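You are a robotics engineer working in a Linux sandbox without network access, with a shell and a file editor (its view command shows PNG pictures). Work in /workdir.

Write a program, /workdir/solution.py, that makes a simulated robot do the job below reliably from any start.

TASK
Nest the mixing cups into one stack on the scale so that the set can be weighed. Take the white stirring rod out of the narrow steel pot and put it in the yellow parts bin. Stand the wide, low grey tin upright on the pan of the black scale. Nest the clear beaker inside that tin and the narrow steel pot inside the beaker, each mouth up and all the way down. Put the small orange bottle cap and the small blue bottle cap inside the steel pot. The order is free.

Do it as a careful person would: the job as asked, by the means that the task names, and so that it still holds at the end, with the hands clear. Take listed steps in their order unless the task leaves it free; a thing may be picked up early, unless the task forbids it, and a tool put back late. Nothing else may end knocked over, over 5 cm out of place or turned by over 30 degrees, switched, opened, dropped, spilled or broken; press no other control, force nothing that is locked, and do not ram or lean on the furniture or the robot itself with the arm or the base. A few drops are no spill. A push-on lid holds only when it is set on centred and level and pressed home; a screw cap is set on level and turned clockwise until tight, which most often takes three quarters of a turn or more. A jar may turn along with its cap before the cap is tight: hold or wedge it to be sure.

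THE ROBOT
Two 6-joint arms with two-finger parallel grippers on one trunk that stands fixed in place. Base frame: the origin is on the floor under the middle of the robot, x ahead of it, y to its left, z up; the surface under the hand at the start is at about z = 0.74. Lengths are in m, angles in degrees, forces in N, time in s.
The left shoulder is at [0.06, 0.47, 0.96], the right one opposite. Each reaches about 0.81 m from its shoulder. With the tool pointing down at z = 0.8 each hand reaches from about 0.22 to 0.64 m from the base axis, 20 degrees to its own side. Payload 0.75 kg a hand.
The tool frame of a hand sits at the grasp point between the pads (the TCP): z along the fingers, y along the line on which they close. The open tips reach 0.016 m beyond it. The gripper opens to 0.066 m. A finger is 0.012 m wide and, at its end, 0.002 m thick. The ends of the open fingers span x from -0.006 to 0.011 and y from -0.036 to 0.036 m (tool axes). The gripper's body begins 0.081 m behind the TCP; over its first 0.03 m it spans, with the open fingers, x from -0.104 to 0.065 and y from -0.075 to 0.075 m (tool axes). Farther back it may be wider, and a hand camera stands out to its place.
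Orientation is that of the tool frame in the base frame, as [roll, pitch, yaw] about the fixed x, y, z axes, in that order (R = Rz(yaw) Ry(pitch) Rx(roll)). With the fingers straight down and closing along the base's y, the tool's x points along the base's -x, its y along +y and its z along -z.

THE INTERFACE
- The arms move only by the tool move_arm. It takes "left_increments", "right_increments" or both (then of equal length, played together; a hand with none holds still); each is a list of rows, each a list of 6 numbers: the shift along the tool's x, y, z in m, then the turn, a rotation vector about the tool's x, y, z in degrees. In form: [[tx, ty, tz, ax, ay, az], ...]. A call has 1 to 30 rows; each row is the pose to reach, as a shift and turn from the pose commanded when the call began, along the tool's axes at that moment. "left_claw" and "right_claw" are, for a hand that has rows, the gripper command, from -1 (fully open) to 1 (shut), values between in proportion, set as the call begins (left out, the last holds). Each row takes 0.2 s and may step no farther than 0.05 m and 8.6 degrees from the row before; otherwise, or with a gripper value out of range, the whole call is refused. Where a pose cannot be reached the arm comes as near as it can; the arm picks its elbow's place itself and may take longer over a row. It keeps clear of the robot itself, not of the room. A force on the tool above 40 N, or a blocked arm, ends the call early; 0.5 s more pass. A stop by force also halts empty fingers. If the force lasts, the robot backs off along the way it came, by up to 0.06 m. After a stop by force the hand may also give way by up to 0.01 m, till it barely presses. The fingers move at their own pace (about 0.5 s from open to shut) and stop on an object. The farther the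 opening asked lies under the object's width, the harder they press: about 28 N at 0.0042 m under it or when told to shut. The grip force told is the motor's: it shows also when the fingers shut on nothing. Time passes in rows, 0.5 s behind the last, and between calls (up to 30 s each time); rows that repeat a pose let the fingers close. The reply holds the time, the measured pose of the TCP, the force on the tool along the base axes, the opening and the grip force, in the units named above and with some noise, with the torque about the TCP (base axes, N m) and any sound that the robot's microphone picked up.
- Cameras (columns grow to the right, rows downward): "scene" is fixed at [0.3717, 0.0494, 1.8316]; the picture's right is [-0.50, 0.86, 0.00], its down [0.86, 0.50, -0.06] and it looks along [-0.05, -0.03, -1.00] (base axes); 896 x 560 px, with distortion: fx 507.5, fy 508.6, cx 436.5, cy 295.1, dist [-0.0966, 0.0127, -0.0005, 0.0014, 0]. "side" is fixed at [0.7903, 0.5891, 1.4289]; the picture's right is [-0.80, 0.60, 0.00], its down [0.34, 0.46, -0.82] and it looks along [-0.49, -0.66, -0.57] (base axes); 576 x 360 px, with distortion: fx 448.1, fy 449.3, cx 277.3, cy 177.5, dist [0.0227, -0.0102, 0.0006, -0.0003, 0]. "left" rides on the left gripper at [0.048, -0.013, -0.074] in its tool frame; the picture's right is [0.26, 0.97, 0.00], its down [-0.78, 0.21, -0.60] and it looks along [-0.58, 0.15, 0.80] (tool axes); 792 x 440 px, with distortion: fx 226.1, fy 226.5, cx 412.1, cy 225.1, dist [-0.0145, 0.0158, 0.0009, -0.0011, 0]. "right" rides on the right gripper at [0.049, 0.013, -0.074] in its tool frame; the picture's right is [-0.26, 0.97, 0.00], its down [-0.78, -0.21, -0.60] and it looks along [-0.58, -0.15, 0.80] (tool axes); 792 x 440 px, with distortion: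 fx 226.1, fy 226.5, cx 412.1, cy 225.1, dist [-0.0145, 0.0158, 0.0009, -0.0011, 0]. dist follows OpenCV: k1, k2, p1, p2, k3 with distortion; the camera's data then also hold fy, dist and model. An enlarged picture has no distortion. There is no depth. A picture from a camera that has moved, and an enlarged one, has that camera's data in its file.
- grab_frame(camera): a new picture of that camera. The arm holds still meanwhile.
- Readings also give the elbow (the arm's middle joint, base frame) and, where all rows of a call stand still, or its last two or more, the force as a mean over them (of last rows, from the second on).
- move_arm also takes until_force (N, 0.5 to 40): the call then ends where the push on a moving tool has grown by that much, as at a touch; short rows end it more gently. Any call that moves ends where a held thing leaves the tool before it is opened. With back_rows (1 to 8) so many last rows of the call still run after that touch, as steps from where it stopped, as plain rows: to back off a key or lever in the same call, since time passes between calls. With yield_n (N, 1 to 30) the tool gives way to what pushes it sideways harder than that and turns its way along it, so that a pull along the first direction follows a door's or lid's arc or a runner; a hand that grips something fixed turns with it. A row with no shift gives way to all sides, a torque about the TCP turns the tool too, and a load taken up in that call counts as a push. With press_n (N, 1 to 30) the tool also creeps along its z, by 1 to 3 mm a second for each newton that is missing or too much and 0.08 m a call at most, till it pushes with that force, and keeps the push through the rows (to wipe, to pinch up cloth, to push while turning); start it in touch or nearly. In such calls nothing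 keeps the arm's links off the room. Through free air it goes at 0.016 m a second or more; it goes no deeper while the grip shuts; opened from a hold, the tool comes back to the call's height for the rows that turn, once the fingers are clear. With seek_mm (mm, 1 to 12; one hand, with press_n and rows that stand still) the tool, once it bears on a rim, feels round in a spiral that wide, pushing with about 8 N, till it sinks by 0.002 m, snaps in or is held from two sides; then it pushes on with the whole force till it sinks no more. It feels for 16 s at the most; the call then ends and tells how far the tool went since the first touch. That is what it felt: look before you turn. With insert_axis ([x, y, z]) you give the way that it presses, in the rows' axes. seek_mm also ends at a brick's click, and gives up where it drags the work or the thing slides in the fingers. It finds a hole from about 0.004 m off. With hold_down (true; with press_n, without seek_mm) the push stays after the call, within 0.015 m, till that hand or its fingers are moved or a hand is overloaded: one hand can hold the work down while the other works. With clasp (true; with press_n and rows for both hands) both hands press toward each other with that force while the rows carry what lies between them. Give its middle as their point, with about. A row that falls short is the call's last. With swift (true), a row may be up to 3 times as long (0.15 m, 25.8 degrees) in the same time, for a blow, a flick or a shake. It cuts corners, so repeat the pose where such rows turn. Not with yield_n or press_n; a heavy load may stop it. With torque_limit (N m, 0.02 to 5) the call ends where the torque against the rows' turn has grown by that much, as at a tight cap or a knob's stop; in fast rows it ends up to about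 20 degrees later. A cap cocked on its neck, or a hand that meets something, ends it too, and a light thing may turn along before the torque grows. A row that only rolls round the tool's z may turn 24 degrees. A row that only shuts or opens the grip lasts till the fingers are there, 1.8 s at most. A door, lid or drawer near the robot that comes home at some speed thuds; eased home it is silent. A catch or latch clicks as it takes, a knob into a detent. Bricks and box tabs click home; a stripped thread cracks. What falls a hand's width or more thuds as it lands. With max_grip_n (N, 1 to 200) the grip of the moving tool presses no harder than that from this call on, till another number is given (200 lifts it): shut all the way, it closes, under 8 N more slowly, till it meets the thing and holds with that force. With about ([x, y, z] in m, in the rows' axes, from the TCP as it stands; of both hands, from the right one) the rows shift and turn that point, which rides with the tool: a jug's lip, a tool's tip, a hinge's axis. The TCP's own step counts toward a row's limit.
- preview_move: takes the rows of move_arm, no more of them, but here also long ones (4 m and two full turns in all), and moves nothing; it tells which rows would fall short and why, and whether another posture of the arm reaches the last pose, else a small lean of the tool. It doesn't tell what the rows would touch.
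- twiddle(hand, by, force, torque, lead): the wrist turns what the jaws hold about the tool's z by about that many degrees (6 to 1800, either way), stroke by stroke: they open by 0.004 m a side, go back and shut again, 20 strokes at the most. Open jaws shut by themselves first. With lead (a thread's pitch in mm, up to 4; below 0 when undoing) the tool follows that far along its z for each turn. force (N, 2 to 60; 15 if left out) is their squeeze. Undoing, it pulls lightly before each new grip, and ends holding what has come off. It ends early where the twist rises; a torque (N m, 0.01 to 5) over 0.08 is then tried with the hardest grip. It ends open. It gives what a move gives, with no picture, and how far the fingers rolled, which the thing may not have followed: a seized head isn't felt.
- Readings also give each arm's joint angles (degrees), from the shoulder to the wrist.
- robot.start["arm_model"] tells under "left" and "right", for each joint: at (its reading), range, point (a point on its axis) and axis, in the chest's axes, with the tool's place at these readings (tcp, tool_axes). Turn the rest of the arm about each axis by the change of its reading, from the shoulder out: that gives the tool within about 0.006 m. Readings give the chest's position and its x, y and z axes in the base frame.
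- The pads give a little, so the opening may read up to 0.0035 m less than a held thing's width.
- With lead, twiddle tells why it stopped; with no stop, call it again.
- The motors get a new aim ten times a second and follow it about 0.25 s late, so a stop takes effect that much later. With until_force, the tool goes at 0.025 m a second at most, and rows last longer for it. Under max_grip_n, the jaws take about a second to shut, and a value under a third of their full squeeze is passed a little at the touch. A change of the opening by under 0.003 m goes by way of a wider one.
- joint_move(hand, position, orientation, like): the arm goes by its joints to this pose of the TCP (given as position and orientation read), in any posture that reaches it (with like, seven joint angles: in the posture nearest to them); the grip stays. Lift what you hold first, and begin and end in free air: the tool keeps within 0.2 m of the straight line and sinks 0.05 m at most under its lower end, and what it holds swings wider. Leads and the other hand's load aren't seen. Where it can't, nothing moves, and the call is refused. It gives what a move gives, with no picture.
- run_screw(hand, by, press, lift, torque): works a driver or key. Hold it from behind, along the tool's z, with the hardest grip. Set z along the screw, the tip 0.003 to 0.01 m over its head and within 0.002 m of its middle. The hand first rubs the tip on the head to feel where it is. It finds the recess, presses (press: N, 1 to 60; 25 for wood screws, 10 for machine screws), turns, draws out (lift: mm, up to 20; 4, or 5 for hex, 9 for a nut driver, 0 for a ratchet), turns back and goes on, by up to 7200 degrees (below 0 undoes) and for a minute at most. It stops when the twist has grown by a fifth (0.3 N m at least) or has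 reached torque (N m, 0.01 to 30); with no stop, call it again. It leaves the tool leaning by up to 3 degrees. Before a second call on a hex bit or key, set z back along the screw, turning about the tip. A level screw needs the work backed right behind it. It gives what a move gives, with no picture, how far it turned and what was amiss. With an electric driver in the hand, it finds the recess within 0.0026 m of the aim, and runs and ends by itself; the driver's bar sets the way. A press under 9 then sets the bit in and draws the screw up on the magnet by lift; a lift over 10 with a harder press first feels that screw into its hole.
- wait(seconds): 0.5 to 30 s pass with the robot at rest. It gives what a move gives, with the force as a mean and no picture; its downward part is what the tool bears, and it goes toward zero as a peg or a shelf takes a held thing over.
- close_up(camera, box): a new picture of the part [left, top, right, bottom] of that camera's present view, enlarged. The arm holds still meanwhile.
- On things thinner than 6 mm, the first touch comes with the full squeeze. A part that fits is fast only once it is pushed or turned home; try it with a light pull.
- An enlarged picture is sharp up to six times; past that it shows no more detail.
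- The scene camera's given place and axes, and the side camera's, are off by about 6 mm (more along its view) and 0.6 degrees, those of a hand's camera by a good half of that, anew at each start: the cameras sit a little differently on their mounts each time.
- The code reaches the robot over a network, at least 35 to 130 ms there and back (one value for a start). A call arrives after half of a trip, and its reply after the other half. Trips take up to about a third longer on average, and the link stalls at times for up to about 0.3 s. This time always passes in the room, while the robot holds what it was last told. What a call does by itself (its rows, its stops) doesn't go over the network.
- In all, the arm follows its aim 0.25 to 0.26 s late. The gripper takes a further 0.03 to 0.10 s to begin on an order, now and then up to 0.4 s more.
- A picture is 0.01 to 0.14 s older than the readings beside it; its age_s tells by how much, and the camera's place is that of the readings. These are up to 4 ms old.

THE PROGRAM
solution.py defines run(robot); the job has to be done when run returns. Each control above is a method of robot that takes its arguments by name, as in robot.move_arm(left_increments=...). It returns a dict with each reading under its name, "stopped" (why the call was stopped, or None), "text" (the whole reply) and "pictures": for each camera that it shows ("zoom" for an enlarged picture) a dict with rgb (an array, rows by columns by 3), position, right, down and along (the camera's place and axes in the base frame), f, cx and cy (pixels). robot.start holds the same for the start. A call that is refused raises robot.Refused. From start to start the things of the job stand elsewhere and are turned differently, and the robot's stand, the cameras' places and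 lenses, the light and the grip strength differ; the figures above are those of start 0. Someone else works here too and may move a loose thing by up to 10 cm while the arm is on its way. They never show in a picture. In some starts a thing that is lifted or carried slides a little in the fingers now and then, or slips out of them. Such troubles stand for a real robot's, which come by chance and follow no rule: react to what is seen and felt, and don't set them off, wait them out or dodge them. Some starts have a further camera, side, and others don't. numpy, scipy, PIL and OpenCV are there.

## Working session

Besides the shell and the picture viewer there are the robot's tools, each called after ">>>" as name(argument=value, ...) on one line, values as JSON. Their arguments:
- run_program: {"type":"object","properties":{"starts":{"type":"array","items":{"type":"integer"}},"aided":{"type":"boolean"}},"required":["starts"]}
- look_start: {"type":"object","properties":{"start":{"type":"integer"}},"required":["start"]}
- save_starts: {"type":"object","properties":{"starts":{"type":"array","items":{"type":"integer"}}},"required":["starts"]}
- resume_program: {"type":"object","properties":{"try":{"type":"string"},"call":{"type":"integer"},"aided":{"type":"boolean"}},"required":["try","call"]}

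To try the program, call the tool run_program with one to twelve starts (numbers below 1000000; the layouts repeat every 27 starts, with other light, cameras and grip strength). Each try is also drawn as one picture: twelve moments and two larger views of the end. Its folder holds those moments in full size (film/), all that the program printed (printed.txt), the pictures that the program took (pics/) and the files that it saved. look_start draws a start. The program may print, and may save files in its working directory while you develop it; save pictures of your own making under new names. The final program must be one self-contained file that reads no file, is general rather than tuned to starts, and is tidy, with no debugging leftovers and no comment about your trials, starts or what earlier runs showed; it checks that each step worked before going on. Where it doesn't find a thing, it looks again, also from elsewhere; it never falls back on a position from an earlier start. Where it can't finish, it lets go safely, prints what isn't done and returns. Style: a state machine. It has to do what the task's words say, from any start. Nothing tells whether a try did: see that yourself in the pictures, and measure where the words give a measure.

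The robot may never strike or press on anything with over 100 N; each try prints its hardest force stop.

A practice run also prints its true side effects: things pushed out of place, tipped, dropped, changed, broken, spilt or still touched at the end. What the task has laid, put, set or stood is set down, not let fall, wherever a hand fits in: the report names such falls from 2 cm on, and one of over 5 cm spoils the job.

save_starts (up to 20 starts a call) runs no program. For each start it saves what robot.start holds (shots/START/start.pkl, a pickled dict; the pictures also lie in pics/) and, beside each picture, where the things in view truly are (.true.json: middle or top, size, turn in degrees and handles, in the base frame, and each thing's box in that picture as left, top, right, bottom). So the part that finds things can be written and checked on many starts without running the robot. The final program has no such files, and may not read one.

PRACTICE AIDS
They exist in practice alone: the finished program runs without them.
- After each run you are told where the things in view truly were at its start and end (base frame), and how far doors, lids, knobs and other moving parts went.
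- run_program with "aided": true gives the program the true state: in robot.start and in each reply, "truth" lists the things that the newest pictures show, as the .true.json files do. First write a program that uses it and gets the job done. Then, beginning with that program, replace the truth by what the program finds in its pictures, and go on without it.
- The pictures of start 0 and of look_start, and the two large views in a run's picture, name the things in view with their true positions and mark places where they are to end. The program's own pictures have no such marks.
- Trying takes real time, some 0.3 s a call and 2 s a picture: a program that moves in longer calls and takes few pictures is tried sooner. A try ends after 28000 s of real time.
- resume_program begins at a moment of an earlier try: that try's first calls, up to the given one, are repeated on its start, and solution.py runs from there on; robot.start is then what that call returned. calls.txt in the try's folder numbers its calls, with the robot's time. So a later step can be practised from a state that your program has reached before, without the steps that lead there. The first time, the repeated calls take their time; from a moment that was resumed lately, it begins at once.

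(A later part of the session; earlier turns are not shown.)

```bash
cd /workdir && ls && wc -l head.py vis.py kin.py things.py plan.py job.py dev.py && cat head.py && cat build.py && cat kin.py
```

```text
__pycache__
build.py
dev.py
dv.py
e_all.py
e_floor.py
e_hold.py
e_hold2.py
e_hold3.py
e_hold4.py
e_hold5.py
e_hold6.py
e_jam.py
e_pinch.py
e_yaw.py
ed1.py
ex.py
head.py
job.py
kin.py
ld.py
lib.py
mont.py
old
pics
plan.py
runs
shots
solution.py
start0
t1.py
t10.py
t11.py
t12.py
t13.py
t14.py
t15.py
t16.py
t17.py
t18.py
t19.py
t2.py
t20.py
t21.py
t22.py
t23.py
t24.py
t25.py
t26.py
t27.py
t3.py
t4.py
t5.py
t6.py
t7.py
t8.py
t9.py
tab.py
tab2.py
things.py
v
vis.py
    8 head.py
  382 vis.py
  309 kin.py
  413 things.py
  291 plan.py
  379 job.py
  101 dev.py
 1883 total
"""Nest the tin, the beaker and the pot on the scale, with the caps in the pot and the rod in the bin."""
import math
from collections import Counter, namedtuple
from enum import Enum

import cv2
import numpy as np
from scipy.spatial.transform import Rotation
import re,sys
head=open('head.py').read(); body=[]
for f in ('vis','kin','things','plan','job'):
    t=open(f+'.py').read()
    body.append(re.sub(r'^(from \S+ import .*|import .*)\n','',t,flags=re.M).strip('\n'))
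s=head+'\n'+'\n\n\n'.join(body)+'\n'
if 'final' not in sys.argv:
    s+='\n\n'+open('dev.py').read()
    for extra in sys.argv[1:]: s+='\n'+open(extra).read()
open('solution.py','w').write(s); compile(s,'solution.py','exec'); print(len(s.split('\n')),'lines')
from vis import *
class Chain:
    """Kinematics of one arm, from the robot's own description of it."""

    def __init__(self, model, chest):
        used = [i for i, (low, high) in enumerate(model["range"]) if high > low]
        self.used = used
        self.rest = np.radians(model["at"])[used]
        self.limits = np.radians(model["range"])[used]
        self.points = np.array(model["point"])[used] + chest
        self.axes = unit(np.array(model["axis"])[used])
        self.tcp = np.array(model["tcp"]) + chest
        u, _, v = np.linalg.svd(np.array(model["tool_axes"]).T)
        self.tool = u @ v
        self.shoulder = self.points[1]

    def forward(self, joints):
        """The TCP's place and axes, the Jacobian there and the joints' places."""
        rotation, shift, points, axes = np.eye(3), np.zeros(3), [], []
        for point, axis, spin in zip(self.points, self.axes, turn(self.axes * (joints - self.rest)[:, None])):
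            points.append(rotation @ point + shift)
            axes.append(rotation @ axis)
            shift = shift + rotation @ (point - spin @ point)
            rotation = rotation @ spin
        place = rotation @ self.tcp + shift
        return place, rotation @ self.tool, np.c_[np.cross(axes, place - np.array(points)), axes].T, np.array(points)

    def outward(self, joints):
        """The level direction in which the arm reaches."""
        return turn(self.axes[0] * (joints[0] - self.rest[0])) @ unit(np.cross(self.axes[1], UP))

    def inverse(self, place, axes, joints):
        """Joint angles for a pose, from a guess nearby, and what is left of the way.

        A straight wrist leaves the forearm's roll open; it is then kept small.
        """
        unroll = np.diag([0, 0, 0, 3e-5, 0, 0])
        for _ in range(60):
            at, turned, jacobian, _ = self.forward(joints)
            miss = np.r_[place - at, 0.2 * rotvec_of(axes @ turned.T)]
            jacobian[3:] *= 0.2
            step = np.linalg.solve(jacobian.T @ jacobian + unroll + 3e-5 * np.eye(6), jacobian.T @ miss - unroll @ joints)
            if np.abs(step).max() < 2e-5:
                break
            joints = np.clip(joints + step * min(1, 0.4 / np.abs(step).max()), *self.limits.T)
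        return joints, float(np.linalg.norm(miss))


TIP = np.array([0.0025, 0.0, 0.016])
FULL_OPENING = 0.066
STIFFNESS = 700  # N for each m that the aim lies under the tips
STRETCH = 0.58  # with the wrist farther from the shoulder, the elbow is too straight to be steered
# The gripper's rail, motor and camera: their x and y spans and how far behind the fingertips they begin.
BODY = [((-0.036, 0.036), (-0.075, 0.075), 0.097), ((-0.104, -0.03), (-0.028, 0.028), 0.097),
        ((0.035, 0.066), (-0.03, 0.03), 0.082)]


def pointing(heading, tilt, roll=0.0):
    """Tool axes: fingers down, swung out by `tilt` degrees toward `heading`, then rolled about themselves."""
    return (about_up(heading) @ turn([0, -math.radians(tilt), 0]) @ np.diag([-1.0, 1, -1])
            @ about_up(math.radians(roll)))


class Blocked(Exception):
    """A move was stopped or fell short."""


class Hand:
    """One arm with its camera. Places are those of the point between the fingertips, in the scene's frame."""

    def __init__(self, link, name):
        self.link, self.name = link, name
        start = link.robot.start
        self.chain = Chain(start["arm_model"][name], np.array(start["chest position"]))
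        self.mount = self.read_axes.T @ View(start["pictures"][name]).axes
        self.eye_to_tip = np.array([-0.0455, 0.0125 if name == "left" else -0.0125, 0.092])
        self.bias, self.skew, self.grip_limit = np.zeros(3), np.eye(3), 200
        self.drift, self.way = np.zeros(6), np.zeros(6)
        self.aim = self.joints() + self.softness(self.joints())[0]
        self.goal = self.tip, self.read_axes

    def value(self, key):
        return self.link.reading[f"{self.name}_{key}"]

    @property
    def read_axes(self):
        return Rotation.from_euler("xyz", self.value("orientation"), degrees=True).as_matrix()

    @property
    def axes(self):
        return self.read_axes @ self.skew

    @property
    def tip(self):
        return np.array(self.value("position")) + self.read_axes @ TIP + self.bias

    @property
    def opening(self):
        return self.value("width")

    def joints(self):
        """The joints' angles, made finer with the reading of the tool's pose."""
        joints = np.radians(self.value("joint angles"))[self.chain.used]
        return self.chain.inverse(np.array(self.value("position")), self.read_axes, joints)[0]

    def hulls(self):
        """Convex pieces that together cover the arm and its gripper."""
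        _, _, _, points = self.chain.forward(self.joints())
        bones = [points[1], points[2], points[4], self.tip - self.bias - 0.11 * self.read_axes[:, 2]]
        cube = box_corners(*[(-0.04, 0.04)] * 3) + self.bias
        parts = [box_corners(xs, ys, (-back, -back - 0.045)) for xs, ys, back in BODY] + finger_hulls(self.opening)
        return ([np.vstack([a + cube, b + cube]) for a, b in zip(bones, bones[1:])]
                + [self.tip + part @ self.read_axes.T for part in parts])

    def stretch(self, place, axes):
        """How far the wrist is from the shoulder at a pose."""
        return np.linalg.norm(place - self.bias - axes @ (TIP + [0, 0, 0.2]) - self.chain.shoulder)

    def eased(self, place, axes):
        """Tool axes, swung out as far as it takes to reach a place."""
        swung = [turn(about_up(self.heading(place)) @ [0, -angle, 0]) @ axes for angle in np.radians(np.arange(0, 15, 0.5))]
        return next((option for option in swung if self.stretch(place, option) <= STRETCH), axes)

    def heading(self, place):
        away = np.asarray(place) - self.bias - self.chain.shoulder
        return math.atan2(away[1], away[0])

    def posture(self, place, tilt, roll=0.0):
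        """Tool axes that lie in the arm's own plane."""
        return pointing(self.heading(place), tilt, roll)

    def solve(self, place, axes, guess):
        return self.chain.inverse(place - self.bias - axes @ TIP, axes, guess)

    def path(self, place, joints, stops, pace):
        """Joint angles row by row along straight lines through the stops; the tool turns along with the arm."""
        axes, rows = self.goal[1], []
        axes = about_up(self.heading(place) - self.heading(self.goal[0])) @ axes
        for end, end_axes in stops:
            first, last = about_up(-self.heading(place)) @ axes, about_up(-self.heading(end)) @ end_axes
            spin = rotvec_of(last @ first.T)
            total = np.degrees(np.linalg.norm(spin) + abs(self.heading(end) - self.heading(place)))
            count = max(1, math.ceil(max(np.linalg.norm(end - place) / pace, total / 6)))
            for part in np.arange(1, count + 1) / count:
                at = place + part * (end - place)
                joints, miss = self.solve(at, about_up(self.heading(at)) @ turn(part * spin) @ first, joints)
                if miss > 0.006:
                    raise Blocked(f"the {self.name} arm does not reach {np.round(at, 3)}")
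                rows.append(joints)
            place, axes = end, end_axes
        return rows

    def softness(self, joints):
        """How far each joint sags under the arm's weight, and how far its friction holds it back."""
        at, _, _, points = self.chain.forward(joints)
        elbow, wrist, tcp = (np.array([points[2], points[4], at]) - self.chain.shoulder) @ self.chain.outward(joints)
        load = 0.4 * elbow + 0.8 * wrist + 0.6 * tcp
        return (np.radians([0, -2.0 * load, 0, 0, -2.5 * (tcp - wrist), 0]),
                np.radians([0.12, 0.33 + load, 0.4, 0, 0.2, 0]))

    def travel(self, stops, pace, touching=False):
        """Move through the stops, leading each joint by its sag and its friction."""
        before, aims, aim = self.joints(), [], self.aim
        start = self.goal[0] if touching else self.tip
        last = self.solve(*self.goal, before)[0] if touching else before
        for joints in self.path(start, last, stops, pace):
            sag, play = self.softness(joints)
            going = np.abs(joints - last) > math.radians(0.04)
            self.way = np.where(going, np.sign(joints - last), self.way)
            aim = np.where(going | (play == 0), joints + sag + self.drift + self.way * play, aim)
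            last = np.where(going, joints, last)
            aims.append(aim)
        self.goal = stops[-1]
        while aims:
            self.ensure(self.send(aims))
        self.ensure("fell short" if np.linalg.norm(self.tip - self.goal[0]) > 0.035 else None)
        if not touching:
            now = self.joints()
            sag, play = self.softness(now)
            lead = self.aim - now - sag
            went = (now - before) * self.way > math.radians(0.12)
            self.drift = np.where(went, lead - self.way * play, np.clip(self.drift, lead - play, lead + play)) * (play > 0)

    def ensure(self, stopped):
        """After a stop, start afresh from where the arm is."""
        if stopped:
            self.goal, self.aim = (self.tip, self.read_axes), self.joints()
            self.way, self.drift = np.zeros(6), np.zeros(6)
            raise Blocked(f"the {self.name} arm stopped: {stopped}")

    @staticmethod
    def row(start, place, axes):
        """The shift and turn, along the tool's own axes, from one pose of the TCP to another."""
        return np.r_[start[1].T @ (place - start[0]), np.degrees(rotvec_of(start[1].T @ axes))]

    def send(self, aims):
        """Play as many aims as one call takes and remove them from the list. Tells why the call stopped, if it did."""
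        start, rows, last = self.chain.forward(self.aim), [], np.zeros(6)
        while aims and len(rows) < 26:
            self.aim = aims.pop(0)
            row = self.row(start, *self.chain.forward(self.aim)[:2])
            count = math.ceil(max(np.linalg.norm((row - last)[:3]) / 0.048, np.linalg.norm((row - last)[3:]) / 8.3, 0.1))
            rows += [(last + (row - last) * (k + 1) / count).tolist() for k in range(count)]
            last = row
        rows += rows[-1:] * min(2, 30 - len(rows))
        return self.link.call("move_arm", **{f"{self.name}_increments": rows})["stopped"]

    def move(self, place, axes=None, pace=0.03, within=None, rounds=4):
        """Go to a pose; with `within`, correct until the reading is that near."""
        place, axes = np.array(place, float), self.goal[1] if axes is None else axes
        for _ in range(rounds):
            self.travel([(place, axes)], pace)
            if within is None or np.linalg.norm(self.tip - place) < within:
                break

    def sink(self, depth):
        """Go straight down, gently and yielding to what is in the way. Tells how far the hand stayed behind."""
        self.travel([(self.goal[0] - depth * UP, self.goal[1])], 0.005, touching=True)
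        return self.tip[2] - self.goal[0][2]

    def nudge(self, shift):
        """Shift the aim alone: in touch, that changes the push without a jerk."""
        place, axes, _, _ = self.chain.forward(self.aim)
        self.goal = self.goal[0] + shift, self.goal[1]
        self.ensure(self.send([self.chain.inverse(place + shift, axes, self.aim)[0]]))

    def bear_down(self, force, lowest):
        """Push straight down with a force until the tips sink no more or pass a level; then ease off. Tells where they got."""
        spot, levels = self.tip, []
        for _ in range(90):
            if self.tip[2] < lowest or (len(levels) > 4 and levels[-5] - levels[-1] < 0.0005):
                break
            lead = self.tip[2] - self.goal[0][2]
            lacking = min((force - self.value("ft_force")[2]) / STIFFNESS, 2 * force / STIFFNESS - lead)
            if lead < 0.012:
                spot = spot + np.clip(self.tip - spot, -0.0007, 0.0007) * (lead > 0.004)
            self.nudge(np.r_[0.6 * (spot - self.tip)[:2], -np.clip(lacking, -0.002, 0.005)])
            if lacking < 0.005:
                self.link.call("wait", seconds=7)
                levels.append(self.tip[2])
        level = self.tip[2]
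        self.nudge(self.tip - self.goal[0])
        return level

    def grip(self, opening, force=200):
        claw = float(np.clip(1 - 2 * opening / FULL_OPENING, -1, 1))
        limit = {} if force == self.grip_limit else {"max_grip_n": force}
        self.link.call("move_arm", **{f"{self.name}_increments": [[0.0] * 6] * 2, f"{self.name}_claw": claw}, **limit)
        self.grip_limit = force

    def clears_robot(self, place, axes):
        """Whether the arm can take a pose without meeting the robot's own body."""
        row = self.row(self.chain.forward(self.aim), place - self.bias - axes @ TIP, axes)
        return "robot's body" not in self.link.call("preview_move", **{f"{self.name}_increments": [row.tolist()]})["text"]

    def aim_camera(self, view):
        view.axes = self.axes @ self.mount
        view.place = self.tip - self.axes @ self.eye_to_tip
        return view

    def look(self, points=None, masked=True):
        """A picture from the hand's camera, enlarged to some points of space if they are given."""
        lens = self.aim_camera(self.link.lens[self.name])
        view = self.aim_camera(self.link.picture(self.name, None if points is None else lens.project(points)))
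        for hull in finger_hulls(self.opening) if masked else ():
            view.hide(self.tip + hull @ self.axes.T)
        return view

    def calibrate(self):
        """Measure where the open fingers are in the hand's own camera."""
        around = np.array([[x, y, z] for x, z in ((0.015, 0.005), (-0.03, -0.03)) for y in (-0.045, 0.045)])
        view = self.look(self.tip + around @ self.axes.T, masked=False)
        found = locate(view, finger_wire(self.opening), Pose(self.tip, self.axes), [0.012] * 3)
        if found.support > 0.35:
            self.eye_to_tip = self.axes.T @ (found.centre - view.place)

    def anchor(self, view, found, known):
        """Correct the hand's place and lean so that a thing is seen at its known pose."""
        level, centre = swing(found.axis, known.axis), known.centre
        shift = centre - self.tip - level @ (found.centre - self.tip)
        self.skew = self.read_axes.T @ level @ self.axes
        self.rebase(self.bias + shift)
        self.aim_camera(view)

    def rebase(self, bias):
        self.goal, self.bias = (self.goal[0] + bias - self.bias, self.goal[1]), bias


class Link:
    """The robot, with its latest reading."""

    def __init__(self, robot):
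        self.robot, self.reading = robot, robot.start
        self.lens = {name: View(picture) for name, picture in robot.start["pictures"].items()}

    def call(self, name, **arguments):
        reply = getattr(self.robot, name)(**arguments)
        if "left_position" in reply:
            self.reading = reply
        return reply

    def picture(self, camera, pixels=None):
        """A new picture, enlarged to the box around some pixels if they are given."""
        if pixels is None:
            return View(self.call("grab_frame", camera=camera)["pictures"][camera])
        size = np.array([self.lens[camera].width, self.lens[camera].height])
        low, high = np.clip(pixels.min(0), 0, size - 60), np.clip(pixels.max(0), 60, size)
        box = [int(v) for v in (*low, *np.maximum(high, low + 60))]
        return View(self.call("close_up", camera=camera, box=box)["pictures"]["zoom"])
```

```bash
cd /workdir && cat vis.py
```

```text
import math
import cv2
import numpy as np
from scipy.spatial.transform import Rotation

UP = np.array([0.0, 0.0, 1.0])
UNSEEN = 0.25  # what an edge counts for where the picture cannot show it


def unit(v):
    v = np.asarray(v, float)
    return v / np.maximum(np.linalg.norm(v, axis=-1, keepdims=True), 1e-12)


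def turn(rotvec):
    return Rotation.from_rotvec(rotvec).as_matrix()


def rotvec_of(matrix):
    return Rotation.from_matrix(matrix).as_rotvec()


def about_up(angle):
    return turn(angle * UP)


def swing(a, b):
    """The least rotation that takes direction a to direction b."""
    a, b = unit(a), unit(b)
    cross = np.cross(a, b)
    return turn(unit(cross) * math.atan2(np.linalg.norm(cross), a @ b))


def angle_between(a, b):
    return math.degrees(math.acos(np.clip(unit(a) @ unit(b), -1, 1)))


class View:
    """A picture with its camera model and a mask of what is hidden in it."""

    def __init__(self, picture):
        self.rgb = np.ascontiguousarray(picture["rgb"])
        self.height, self.width = self.rgb.shape[:2]
        self.place = np.array(picture["position"], float)
        u, _, v = np.linalg.svd(np.array([picture[k] for k in ("right", "down", "along")], float).T)
        self.axes = u @ v
        self.focal = np.array([picture["f"], picture.get("fy", picture["f"])], float)
        self.centre = np.array([picture["cx"], picture["cy"]], float)
        self.dist = np.array(picture.get("dist", [0.0] * 5), float)
        self.hidden = np.zeros((self.height, self.width), np.uint8)
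        self._cache = {}

    def depth(self, points):
        return (np.asarray(points) - self.place) @ self.axes[:, 2]

    def project(self, points):
        local = (np.asarray(points) - self.place) @ self.axes
        xy = local[..., :2] / np.maximum(local[..., 2:], 1e-3)
        if self.dist.any():
            xy = np.clip(xy, -2.2, 2.2)
            k1, k2, p1, p2, k3 = self.dist
            x, y = xy[..., 0], xy[..., 1]
            r2 = x * x + y * y
            gain = 1 + r2 * (k1 + r2 * (k2 + r2 * k3))
            xy = np.stack([x * gain + 2 * p1 * x * y + p2 * (r2 + 2 * x * x),
                           y * gain + 2 * p2 * x * y + p1 * (r2 + 2 * y * y)], -1)
        return xy * self.focal + self.centre

    def ray(self, pixels):
        pixels = np.asarray(pixels, float)
        matrix = np.array([[self.focal[0], 0, self.centre[0]], [0, self.focal[1], self.centre[1]], [0, 0, 1]])
        xy = cv2.undistortPointsIter(pixels.reshape(-1, 1, 2), matrix, self.dist, None, None, (3, 30, 1e-8))
        xy = xy.reshape(pixels.shape)
        return np.concatenate([xy, np.ones_like(xy[..., :1])], -1) @ self.axes.T

    def on_level(self, pixels, z):
        ray = self.ray(pixels)
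        return self.place + ray * ((z - self.place[2]) / ray[..., 2:])

    def pixel_size(self, point):
        return self.depth(point) / self.focal[0]

    def sample(self, image, pixels):
        pixels = np.asarray(pixels, np.float32)
        flat = pixels.reshape(-1, pixels.shape[-2], 2)
        out = cv2.remap(image, flat, None, cv2.INTER_LINEAR, borderMode=cv2.BORDER_REPLICATE)
        return out.reshape(pixels.shape[:-1] + image.shape[2:])

    def shows(self, pixels):
        u, v = np.rint(pixels[..., 0]).astype(int), np.rint(pixels[..., 1]).astype(int)
        inside = (u >= 2) & (v >= 2) & (u < self.width - 2) & (v < self.height - 2)
        return inside & (self.hidden[np.clip(v, 0, self.height - 1), np.clip(u, 0, self.width - 1)] == 0)

    def hide(self, points, margin=3):
        """Mask the convex outline of some points of space."""
        hull = cv2.convexHull(np.clip(self.project(points), -9000, 9000).astype(np.int32))
        cv2.fillConvexPoly(self.hidden, hull, 1)
        cv2.polylines(self.hidden, [hull], True, 1, 2 * margin + 1)

    def tone(self, mix):
        """The picture as one channel, in units of its grain."""
        if mix not in self._cache:
            tone = cv2.GaussianBlur(np.sqrt(self.rgb.astype(np.float32) + 6) @ np.float32(mix), (0, 0), 0.7)
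            slope = cv2.Sobel(cv2.blur(tone, (1, 7)), -1, 1, 0) / 8
            grain = np.median(np.abs(slope - cv2.blur(slope, (7, 1)))) * 1.5
            self._cache[mix] = tone / max(grain, 0.012)
        return self._cache[mix]

    def edge_maps(self, mix, shrink):
        """For eight directions, how clear an edge lies near each pixel of the picture made smaller."""
        if (mix, shrink) not in self._cache:
            tone = cv2.resize(self.tone(mix), None, fx=1 / shrink, fy=1 / shrink, interpolation=cv2.INTER_AREA)
            gx, gy = (cv2.Sobel(tone, -1, *order) / 8 for order in ((1, 0), (0, 1)))
            x, y = np.meshgrid(np.arange(-5, 6), np.arange(-5, 6))
            maps = []
            for angle in np.arange(8) * np.pi / 8:
                c, s = math.cos(angle), math.sin(angle)
                kernel = np.exp(-(x * c + y * s) ** 2 / 0.4 - (y * c - x * s) ** 2 / 12).astype(np.float32)
                across = np.abs(cv2.filter2D(c * gx + s * gy, -1, kernel / kernel.sum()))
                along = cv2.filter2D(np.abs(c * gy - s * gx), -1, kernel / kernel.sum())
                edge = np.maximum(across - 0.8 * along, 0)
                maps.append(cv2.GaussianBlur(cv2.dilate(clarity(edge), np.ones((2, 2))), (0, 0), 0.7))
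            self._cache[mix, shrink] = np.array(maps)
        return self._cache[mix, shrink]


def clarity(slope):
    """From 0 for grain to 1 for a strong edge."""
    return np.clip(np.log(np.maximum(slope, 1.5) / 1.5) / math.log(12), 0, 1) ** 0.7


class Pose:
    """Where a shape was found, and how well the picture bears that out."""

    def __init__(self, centre, axes=None):
        self.centre = np.array(centre, float)
        self.axes = np.eye(3) if axes is None else axes
        self.score = self.support = self.seen = 0.0

    @property
    def axis(self):
        return self.axes[:, 2]

    def points(self, local):
        return self.centre + np.asarray(local) @ self.axes.T


def arc(radius, z, first, last, count, weight=1.0):
    angles = first + (last - first) * (np.arange(count) + 0.5) / count
    c, s, zero = np.cos(angles), np.sin(angles), np.zeros(count)
    return np.c_[radius * c, radius * s, zero + z, -s, c, zero, zero + weight]


def segment(a, b, count, weight=1.0):
    a, b = np.array(a, float), np.array(b, float)
    steps = (np.arange(count)[:, None] + 0.5) / count
    return np.c_[a + steps * (b - a), np.tile(unit(b - a), (count, 1)), np.full(count, weight)]


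GREY = (1 / 3, 1 / 3, 1 / 3)


class Cylinder:
    """A round thing; its origin is the middle of its top. Rings and floor are given by radius and level."""

    def __init__(self, rings, radii, height, body_weight, mix=GREY, floor=None):
        self.rings, self.radii, self.height, self.body_weight = rings, radii, height, body_weight
        self.mix, self.floor = mix, floor
        self.radius = self.size = radii[0]
        hoop = arc(1, 0, 0, 2 * np.pi, 24)[:, :3]
        self.corners = np.vstack([hoop * rings[0][0], hoop * radii[1] - height * UP])

    def edges(self, eye):
        parts = [arc(radius, z, 0, 2 * np.pi, 60) for radius, z in self.rings]
        top, foot = self.radii
        off, level = math.hypot(eye[0], eye[1]), top + (top - foot) * eye[2] / self.height
        if off > level * 1.1 and self.body_weight:
            facing, half = math.atan2(eye[1], eye[0]), math.acos(level / off)
            parts.append(arc(foot, -self.height, facing - half, facing + half, int(4 + 20 * half), self.body_weight))
            count = int(np.clip(25 * self.height * (off - level) / (abs(eye[2]) + self.height) / top, 1, 14))
            for side in (facing - half, facing + half):
                out = np.array([math.cos(side), math.sin(side), 0])
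                parts.append(segment(top * out - 0.003 * UP, foot * out - (self.height - 0.003) * UP,
                                     count, self.body_weight))
        if self.floor:
            ring = arc(*self.floor, 0, 2 * np.pi, 60)
            at_mouth = ring[:, :2] + (eye[:2] - ring[:, :2]) * ring[:, 2:3] / (ring[:, 2:3] - eye[2])
            parts.append(ring[np.linalg.norm(at_mouth, axis=1) < self.rings[-1][0]])
        return np.vstack(parts)

    def hides(self, points, eye):
        """For each point, whether this thing stands between it and the eye."""
        probes = points[:, None] + unit(eye - points)[:, None] * np.arange(0.001, 0.13, 0.002)[:, None]
        within = (np.linalg.norm(probes[..., :2], axis=-1) < self.radius) & (np.abs(probes[..., 2] / self.height + 0.5) < 0.5)
        return within.any(1)


class Nest:
    """A clear vessel with an opaque one in it, whose rim stands over its own by `rise`."""

    def __init__(self, outer, inner, rise):
        self.outer, self.inner, self.shift = outer, inner, rise * UP
        self.size, self.mix = outer.size, outer.mix
        self.corners = np.vstack([outer.corners, inner.corners + self.shift])

    def edges(self, eye):
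        outer, inner = self.outer.edges(eye), self.inner.edges(eye - self.shift)
        inner[:, :3] += self.shift
        return np.vstack([outer[~self.inner.hides(outer[:, :3] - self.shift, eye - self.shift)], inner])


class Wire:
    """A thing given by a fixed set of edges."""

    def __init__(self, parts, size, mix=GREY):
        self.parts, self.size, self.mix = np.vstack(parts), size, mix
        self.corners = self.parts[:, :3]

    def edges(self, eye):
        return self.parts


class Block:
    """A convex thing given by its corners; its edges are its silhouette."""

    def __init__(self, corners, size, mix=GREY):
        self.corners, self.size, self.mix = np.array(corners, float), size, mix

    def edges(self, eye):
        local = (self.corners - eye) @ swing(UP, self.corners.mean(0) - eye)
        ring = self.corners[cv2.convexHull(np.float32(local[:, :2] / local[:, 2:]), returnPoints=False)[:, 0]]
        return np.vstack([segment(a, b, 1 + int(10 * np.linalg.norm(b - a) / self.size))
                          for a, b in zip(ring, np.roll(ring, 1, 0))])


def box_corners(xs, ys, zs):
    return np.array([[x, y, z] for x in xs for y in ys for z in zs], float)


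def outline(view, shape, pose):
    """A shape's edge samples: points in space, pixels, normals in the picture, weights."""
    edges = shape.edges(pose.axes.T @ (view.place - pose.centre))
    points = pose.centre + edges[:, :3] @ pose.axes.T
    pixels = view.project(points)
    tangent = unit(view.project(points + 1e-4 * edges[:, 3:6] @ pose.axes.T) - pixels)
    return points, pixels, np.c_[tangent[:, 1], -tangent[:, 0]], edges[:, 6]


def edge_jacobian(view, pose, points, pixels, normals):
    """How far each edge sample moves across its edge for a shift and a turn of the shape."""
    slope = np.stack([((view.project(points + 1e-4 * step) - pixels) * normals).sum(1) / 1e-4 for step in np.eye(3)], 1)
    return np.c_[slope, np.cross(points - pose.centre, slope)]


def moved(pose, twist):
    return Pose(pose.centre + twist[:3], turn(twist[3:]) @ pose.axes)


def sweep(view, shape, pose, twists, shrink):
    """Coarse score of a shape at each of many small displacements from a pose."""
    points, _, normals, weights = outline(view, shape, pose)
    maps = view.edge_maps(shape.mix, shrink)
    bins = np.rint(np.arctan2(normals[:, 1], normals[:, 0]) * 8 / np.pi).astype(int) % 8
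    scores = []
    for chunk in np.array_split(twists, 1 + len(twists) // 1000):
        pixels = view.project(pose.centre + chunk[:, None, :3] + (points - pose.centre) @ turn(-chunk[:, 3:]))
        u, v = (np.clip((pixels[..., k] + 0.5) / shrink + 0.5, 0, maps.shape[2 - k] - 1).astype(int) for k in (0, 1))
        scores.append(np.where(view.shows(pixels), maps[bins, v, u], UNSEEN) @ weights / weights.sum())
    return np.concatenate(scores)


def best_apart(places, scores, count, gap):
    """Indices of the best places that lie at least `gap` apart."""
    chosen, scores = [], scores.copy()
    while len(chosen) < count and scores.max() > -1:
        chosen.append(int(scores.argmax()))
        scores[np.linalg.norm(places - places[chosen[-1]], axis=1) < gap] = -2
    return chosen


def edge_profiles(view, mix, pixels, normals, span):
    """Edge clarity along each normal, kept at its peaks only, with their exact offsets."""
    offsets = np.arange(-math.ceil(span) - 1.5, math.ceil(span) + 2, 0.5)
    tangents = np.c_[-normals[:, 1], normals[:, 0]]
    line = pixels[:, None] + offsets[:, None] * normals[:, None]
    tone = sum(view.sample(view.tone(mix), line + k * tangents[:, None]) for k in (-3, -1.5, 0, 1.5, 3)) / 5
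    slope = np.abs(tone[:, 3:] - tone[:, :-3]) / 1.5
    before, here, after = slope[:, :-2], slope[:, 1:-1], slope[:, 2:]
    peak = (here > before) & (here >= after)
    exact = (offsets[3:] + offsets[:-3])[1:-1] / 2 + 0.25 * (after - before) / np.maximum(2 * here - before - after, 1e-6)
    return np.where(peak, clarity(here), 0), np.where(peak, exact, 0)


def unlikeliness(twists, spread):
    squares = (twists / spread) ** 2
    return (0.004 * squares + 0.002 * squares ** 2).sum(-1)


def refine(view, shape, start, prior, spread, widths):
    """Pull a shape onto the picture's edges. `spread` is the doubt about `prior`: three shifts, three turns."""
    pose = Pose(start.centre, start.axes)
    stiffness = np.diag(1 / spread ** 2)
    for index, width in enumerate(widths):
        points, pixels, normals, weights = outline(view, shape, pose)
        visible = weights * view.shows(pixels)
        away = np.r_[pose.centre - prior.centre, rotvec_of(pose.axes @ prior.axes.T)]
        clear, offsets = edge_profiles(view, shape.mix, pixels, normals, 2.5 * width)
        match = clear * np.exp(-0.5 * (offsets / width) ** 2)
        pick = np.arange(len(match)), match.argmax(1)
        if index < len(widths) - 1:
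            trust = visible * match[pick] / (width * width + 1.0)
            jacobian = edge_jacobian(view, pose, points, pixels, normals)
            pose = moved(pose, np.linalg.solve(jacobian.T @ (jacobian * trust[:, None]) + stiffness,
                                               jacobian.T @ (trust * offsets[pick]) - stiffness @ away))
    pose.seen = visible.sum() / weights.sum()
    pose.support = float(match[pick] @ visible / max(visible.sum(), 1e-6))
    pose.score = pose.support * pose.seen + UNSEEN * (1 - pose.seen) - unlikeliness(away, spread)
    return pose


def doubt(shift, lean, yaw):
    return 0.7 * np.maximum(np.r_[shift, np.radians([lean, lean, yaw])], 1e-7)


def coarseness(view, shape, pose):
    """By how much a picture may be made smaller with a shape still well drawn in it."""
    return 2 ** int(np.clip(round(math.log2(max(shape.size / view.pixel_size(pose.centre), 1) / 22)), 0, 3))


def polish(view, shape, start, prior, shift, lean=0.0, yaw=0.0):
    """Fit a shape from a start that is nearly right."""
    fine = max(1.0, coarseness(view, shape, prior) / 3.2)
    return refine(view, shape, start, prior, doubt(shift, lean, yaw), fine * np.array([2, 1.6, 1.3, 1.3, 1, 1, 1]))


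def locate(view, shape, prior, shift, lean=0.0, yaw=0.0):
    """Find a shape within `shift` (x, y, z) of a prior pose, leaning or turned by up to some degrees."""
    random, spread, shrink = np.random.default_rng(0), doubt(shift, lean, yaw), coarseness(view, shape, prior)
    points, pixels, normals, weights = outline(view, shape, prior)
    jacobian = edge_jacobian(view, prior, points, pixels, normals)
    metric = jacobian.T @ (jacobian * weights[:, None]) / weights.sum()
    twists = random.uniform(-1, 1, (5000, 6)) * spread / 0.7
    for level in (shrink, shrink, max(shrink // 2, 1)):
        scores = sweep(view, shape, prior, twists, level) - unlikeliness(twists, spread)
        root = np.linalg.cholesky(metric / level ** 2 + np.diag(4 / spread ** 2))
        parents = twists[best_apart(twists @ root, scores, 30, 0.9)]
        children = 0.45 * random.standard_normal((60, len(parents), 6)) @ np.linalg.inv(root)
        twists = np.vstack([parents, (parents + children).reshape(-1, 6)])
    found = best_of(polish(view, shape, moved(prior, twist), prior, shift, lean, yaw) for twist in parents[:12])
    return polish(view, shape, found, prior, shift, lean, yaw)


def best_of(poses):
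    return max(poses, key=lambda pose: pose.score, default=None)


def finger_point(opening, side, x, y, back):
    return [x, side * (opening / 2 + y), -back]


def finger_wire(opening):
    """The outline of both finger blades, from the middle between their tips."""
    parts = []
    for side in (-1, 1):
        ends = [finger_point(opening, side, *p) for p in (
            (0.0038, 0, 0), (-0.0038, 0, 0), (-0.0055, 0.0002, 0.002), (-0.0224, 0.0048, 0.05),
            (0.0052, 0.0032, 0.002), (0.011, 0.015, 0.03))]
        parts += [segment(*ends[0:2], 10), segment(*ends[2:4], 20), segment(*ends[4:6], 20)]
    return Wire(parts, 0.02)


def finger_hulls(opening):
    """Convex pieces that together cover both fingers."""
    blade = [(x, y, back) for back, xs, ys in ((0, (-0.005, 0.005), (0, 0.0025)),
                                               (0.05, (-0.0226, 0.0155), (0.0048, 0.024)))
             for x in xs for y in ys]
    root = [(x, y, back) for back, xs, ys in ((0.05, (-0.0226, 0.018), (0.0048, 0.024)),
                                              (0.058, (-0.026, 0.027), (0.0055, 0.027)),
                                              (0.07, (-0.031, 0.027), (0.0065, 0.027)),
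                                              (0.085, (-0.024, 0.018), (0.0065, 0.027)))
            for x in xs for y in ys]
    return [np.array([finger_point(opening, side, *p) for p in piece]) for side in (-1, 1) for piece in (blade, root)]
```

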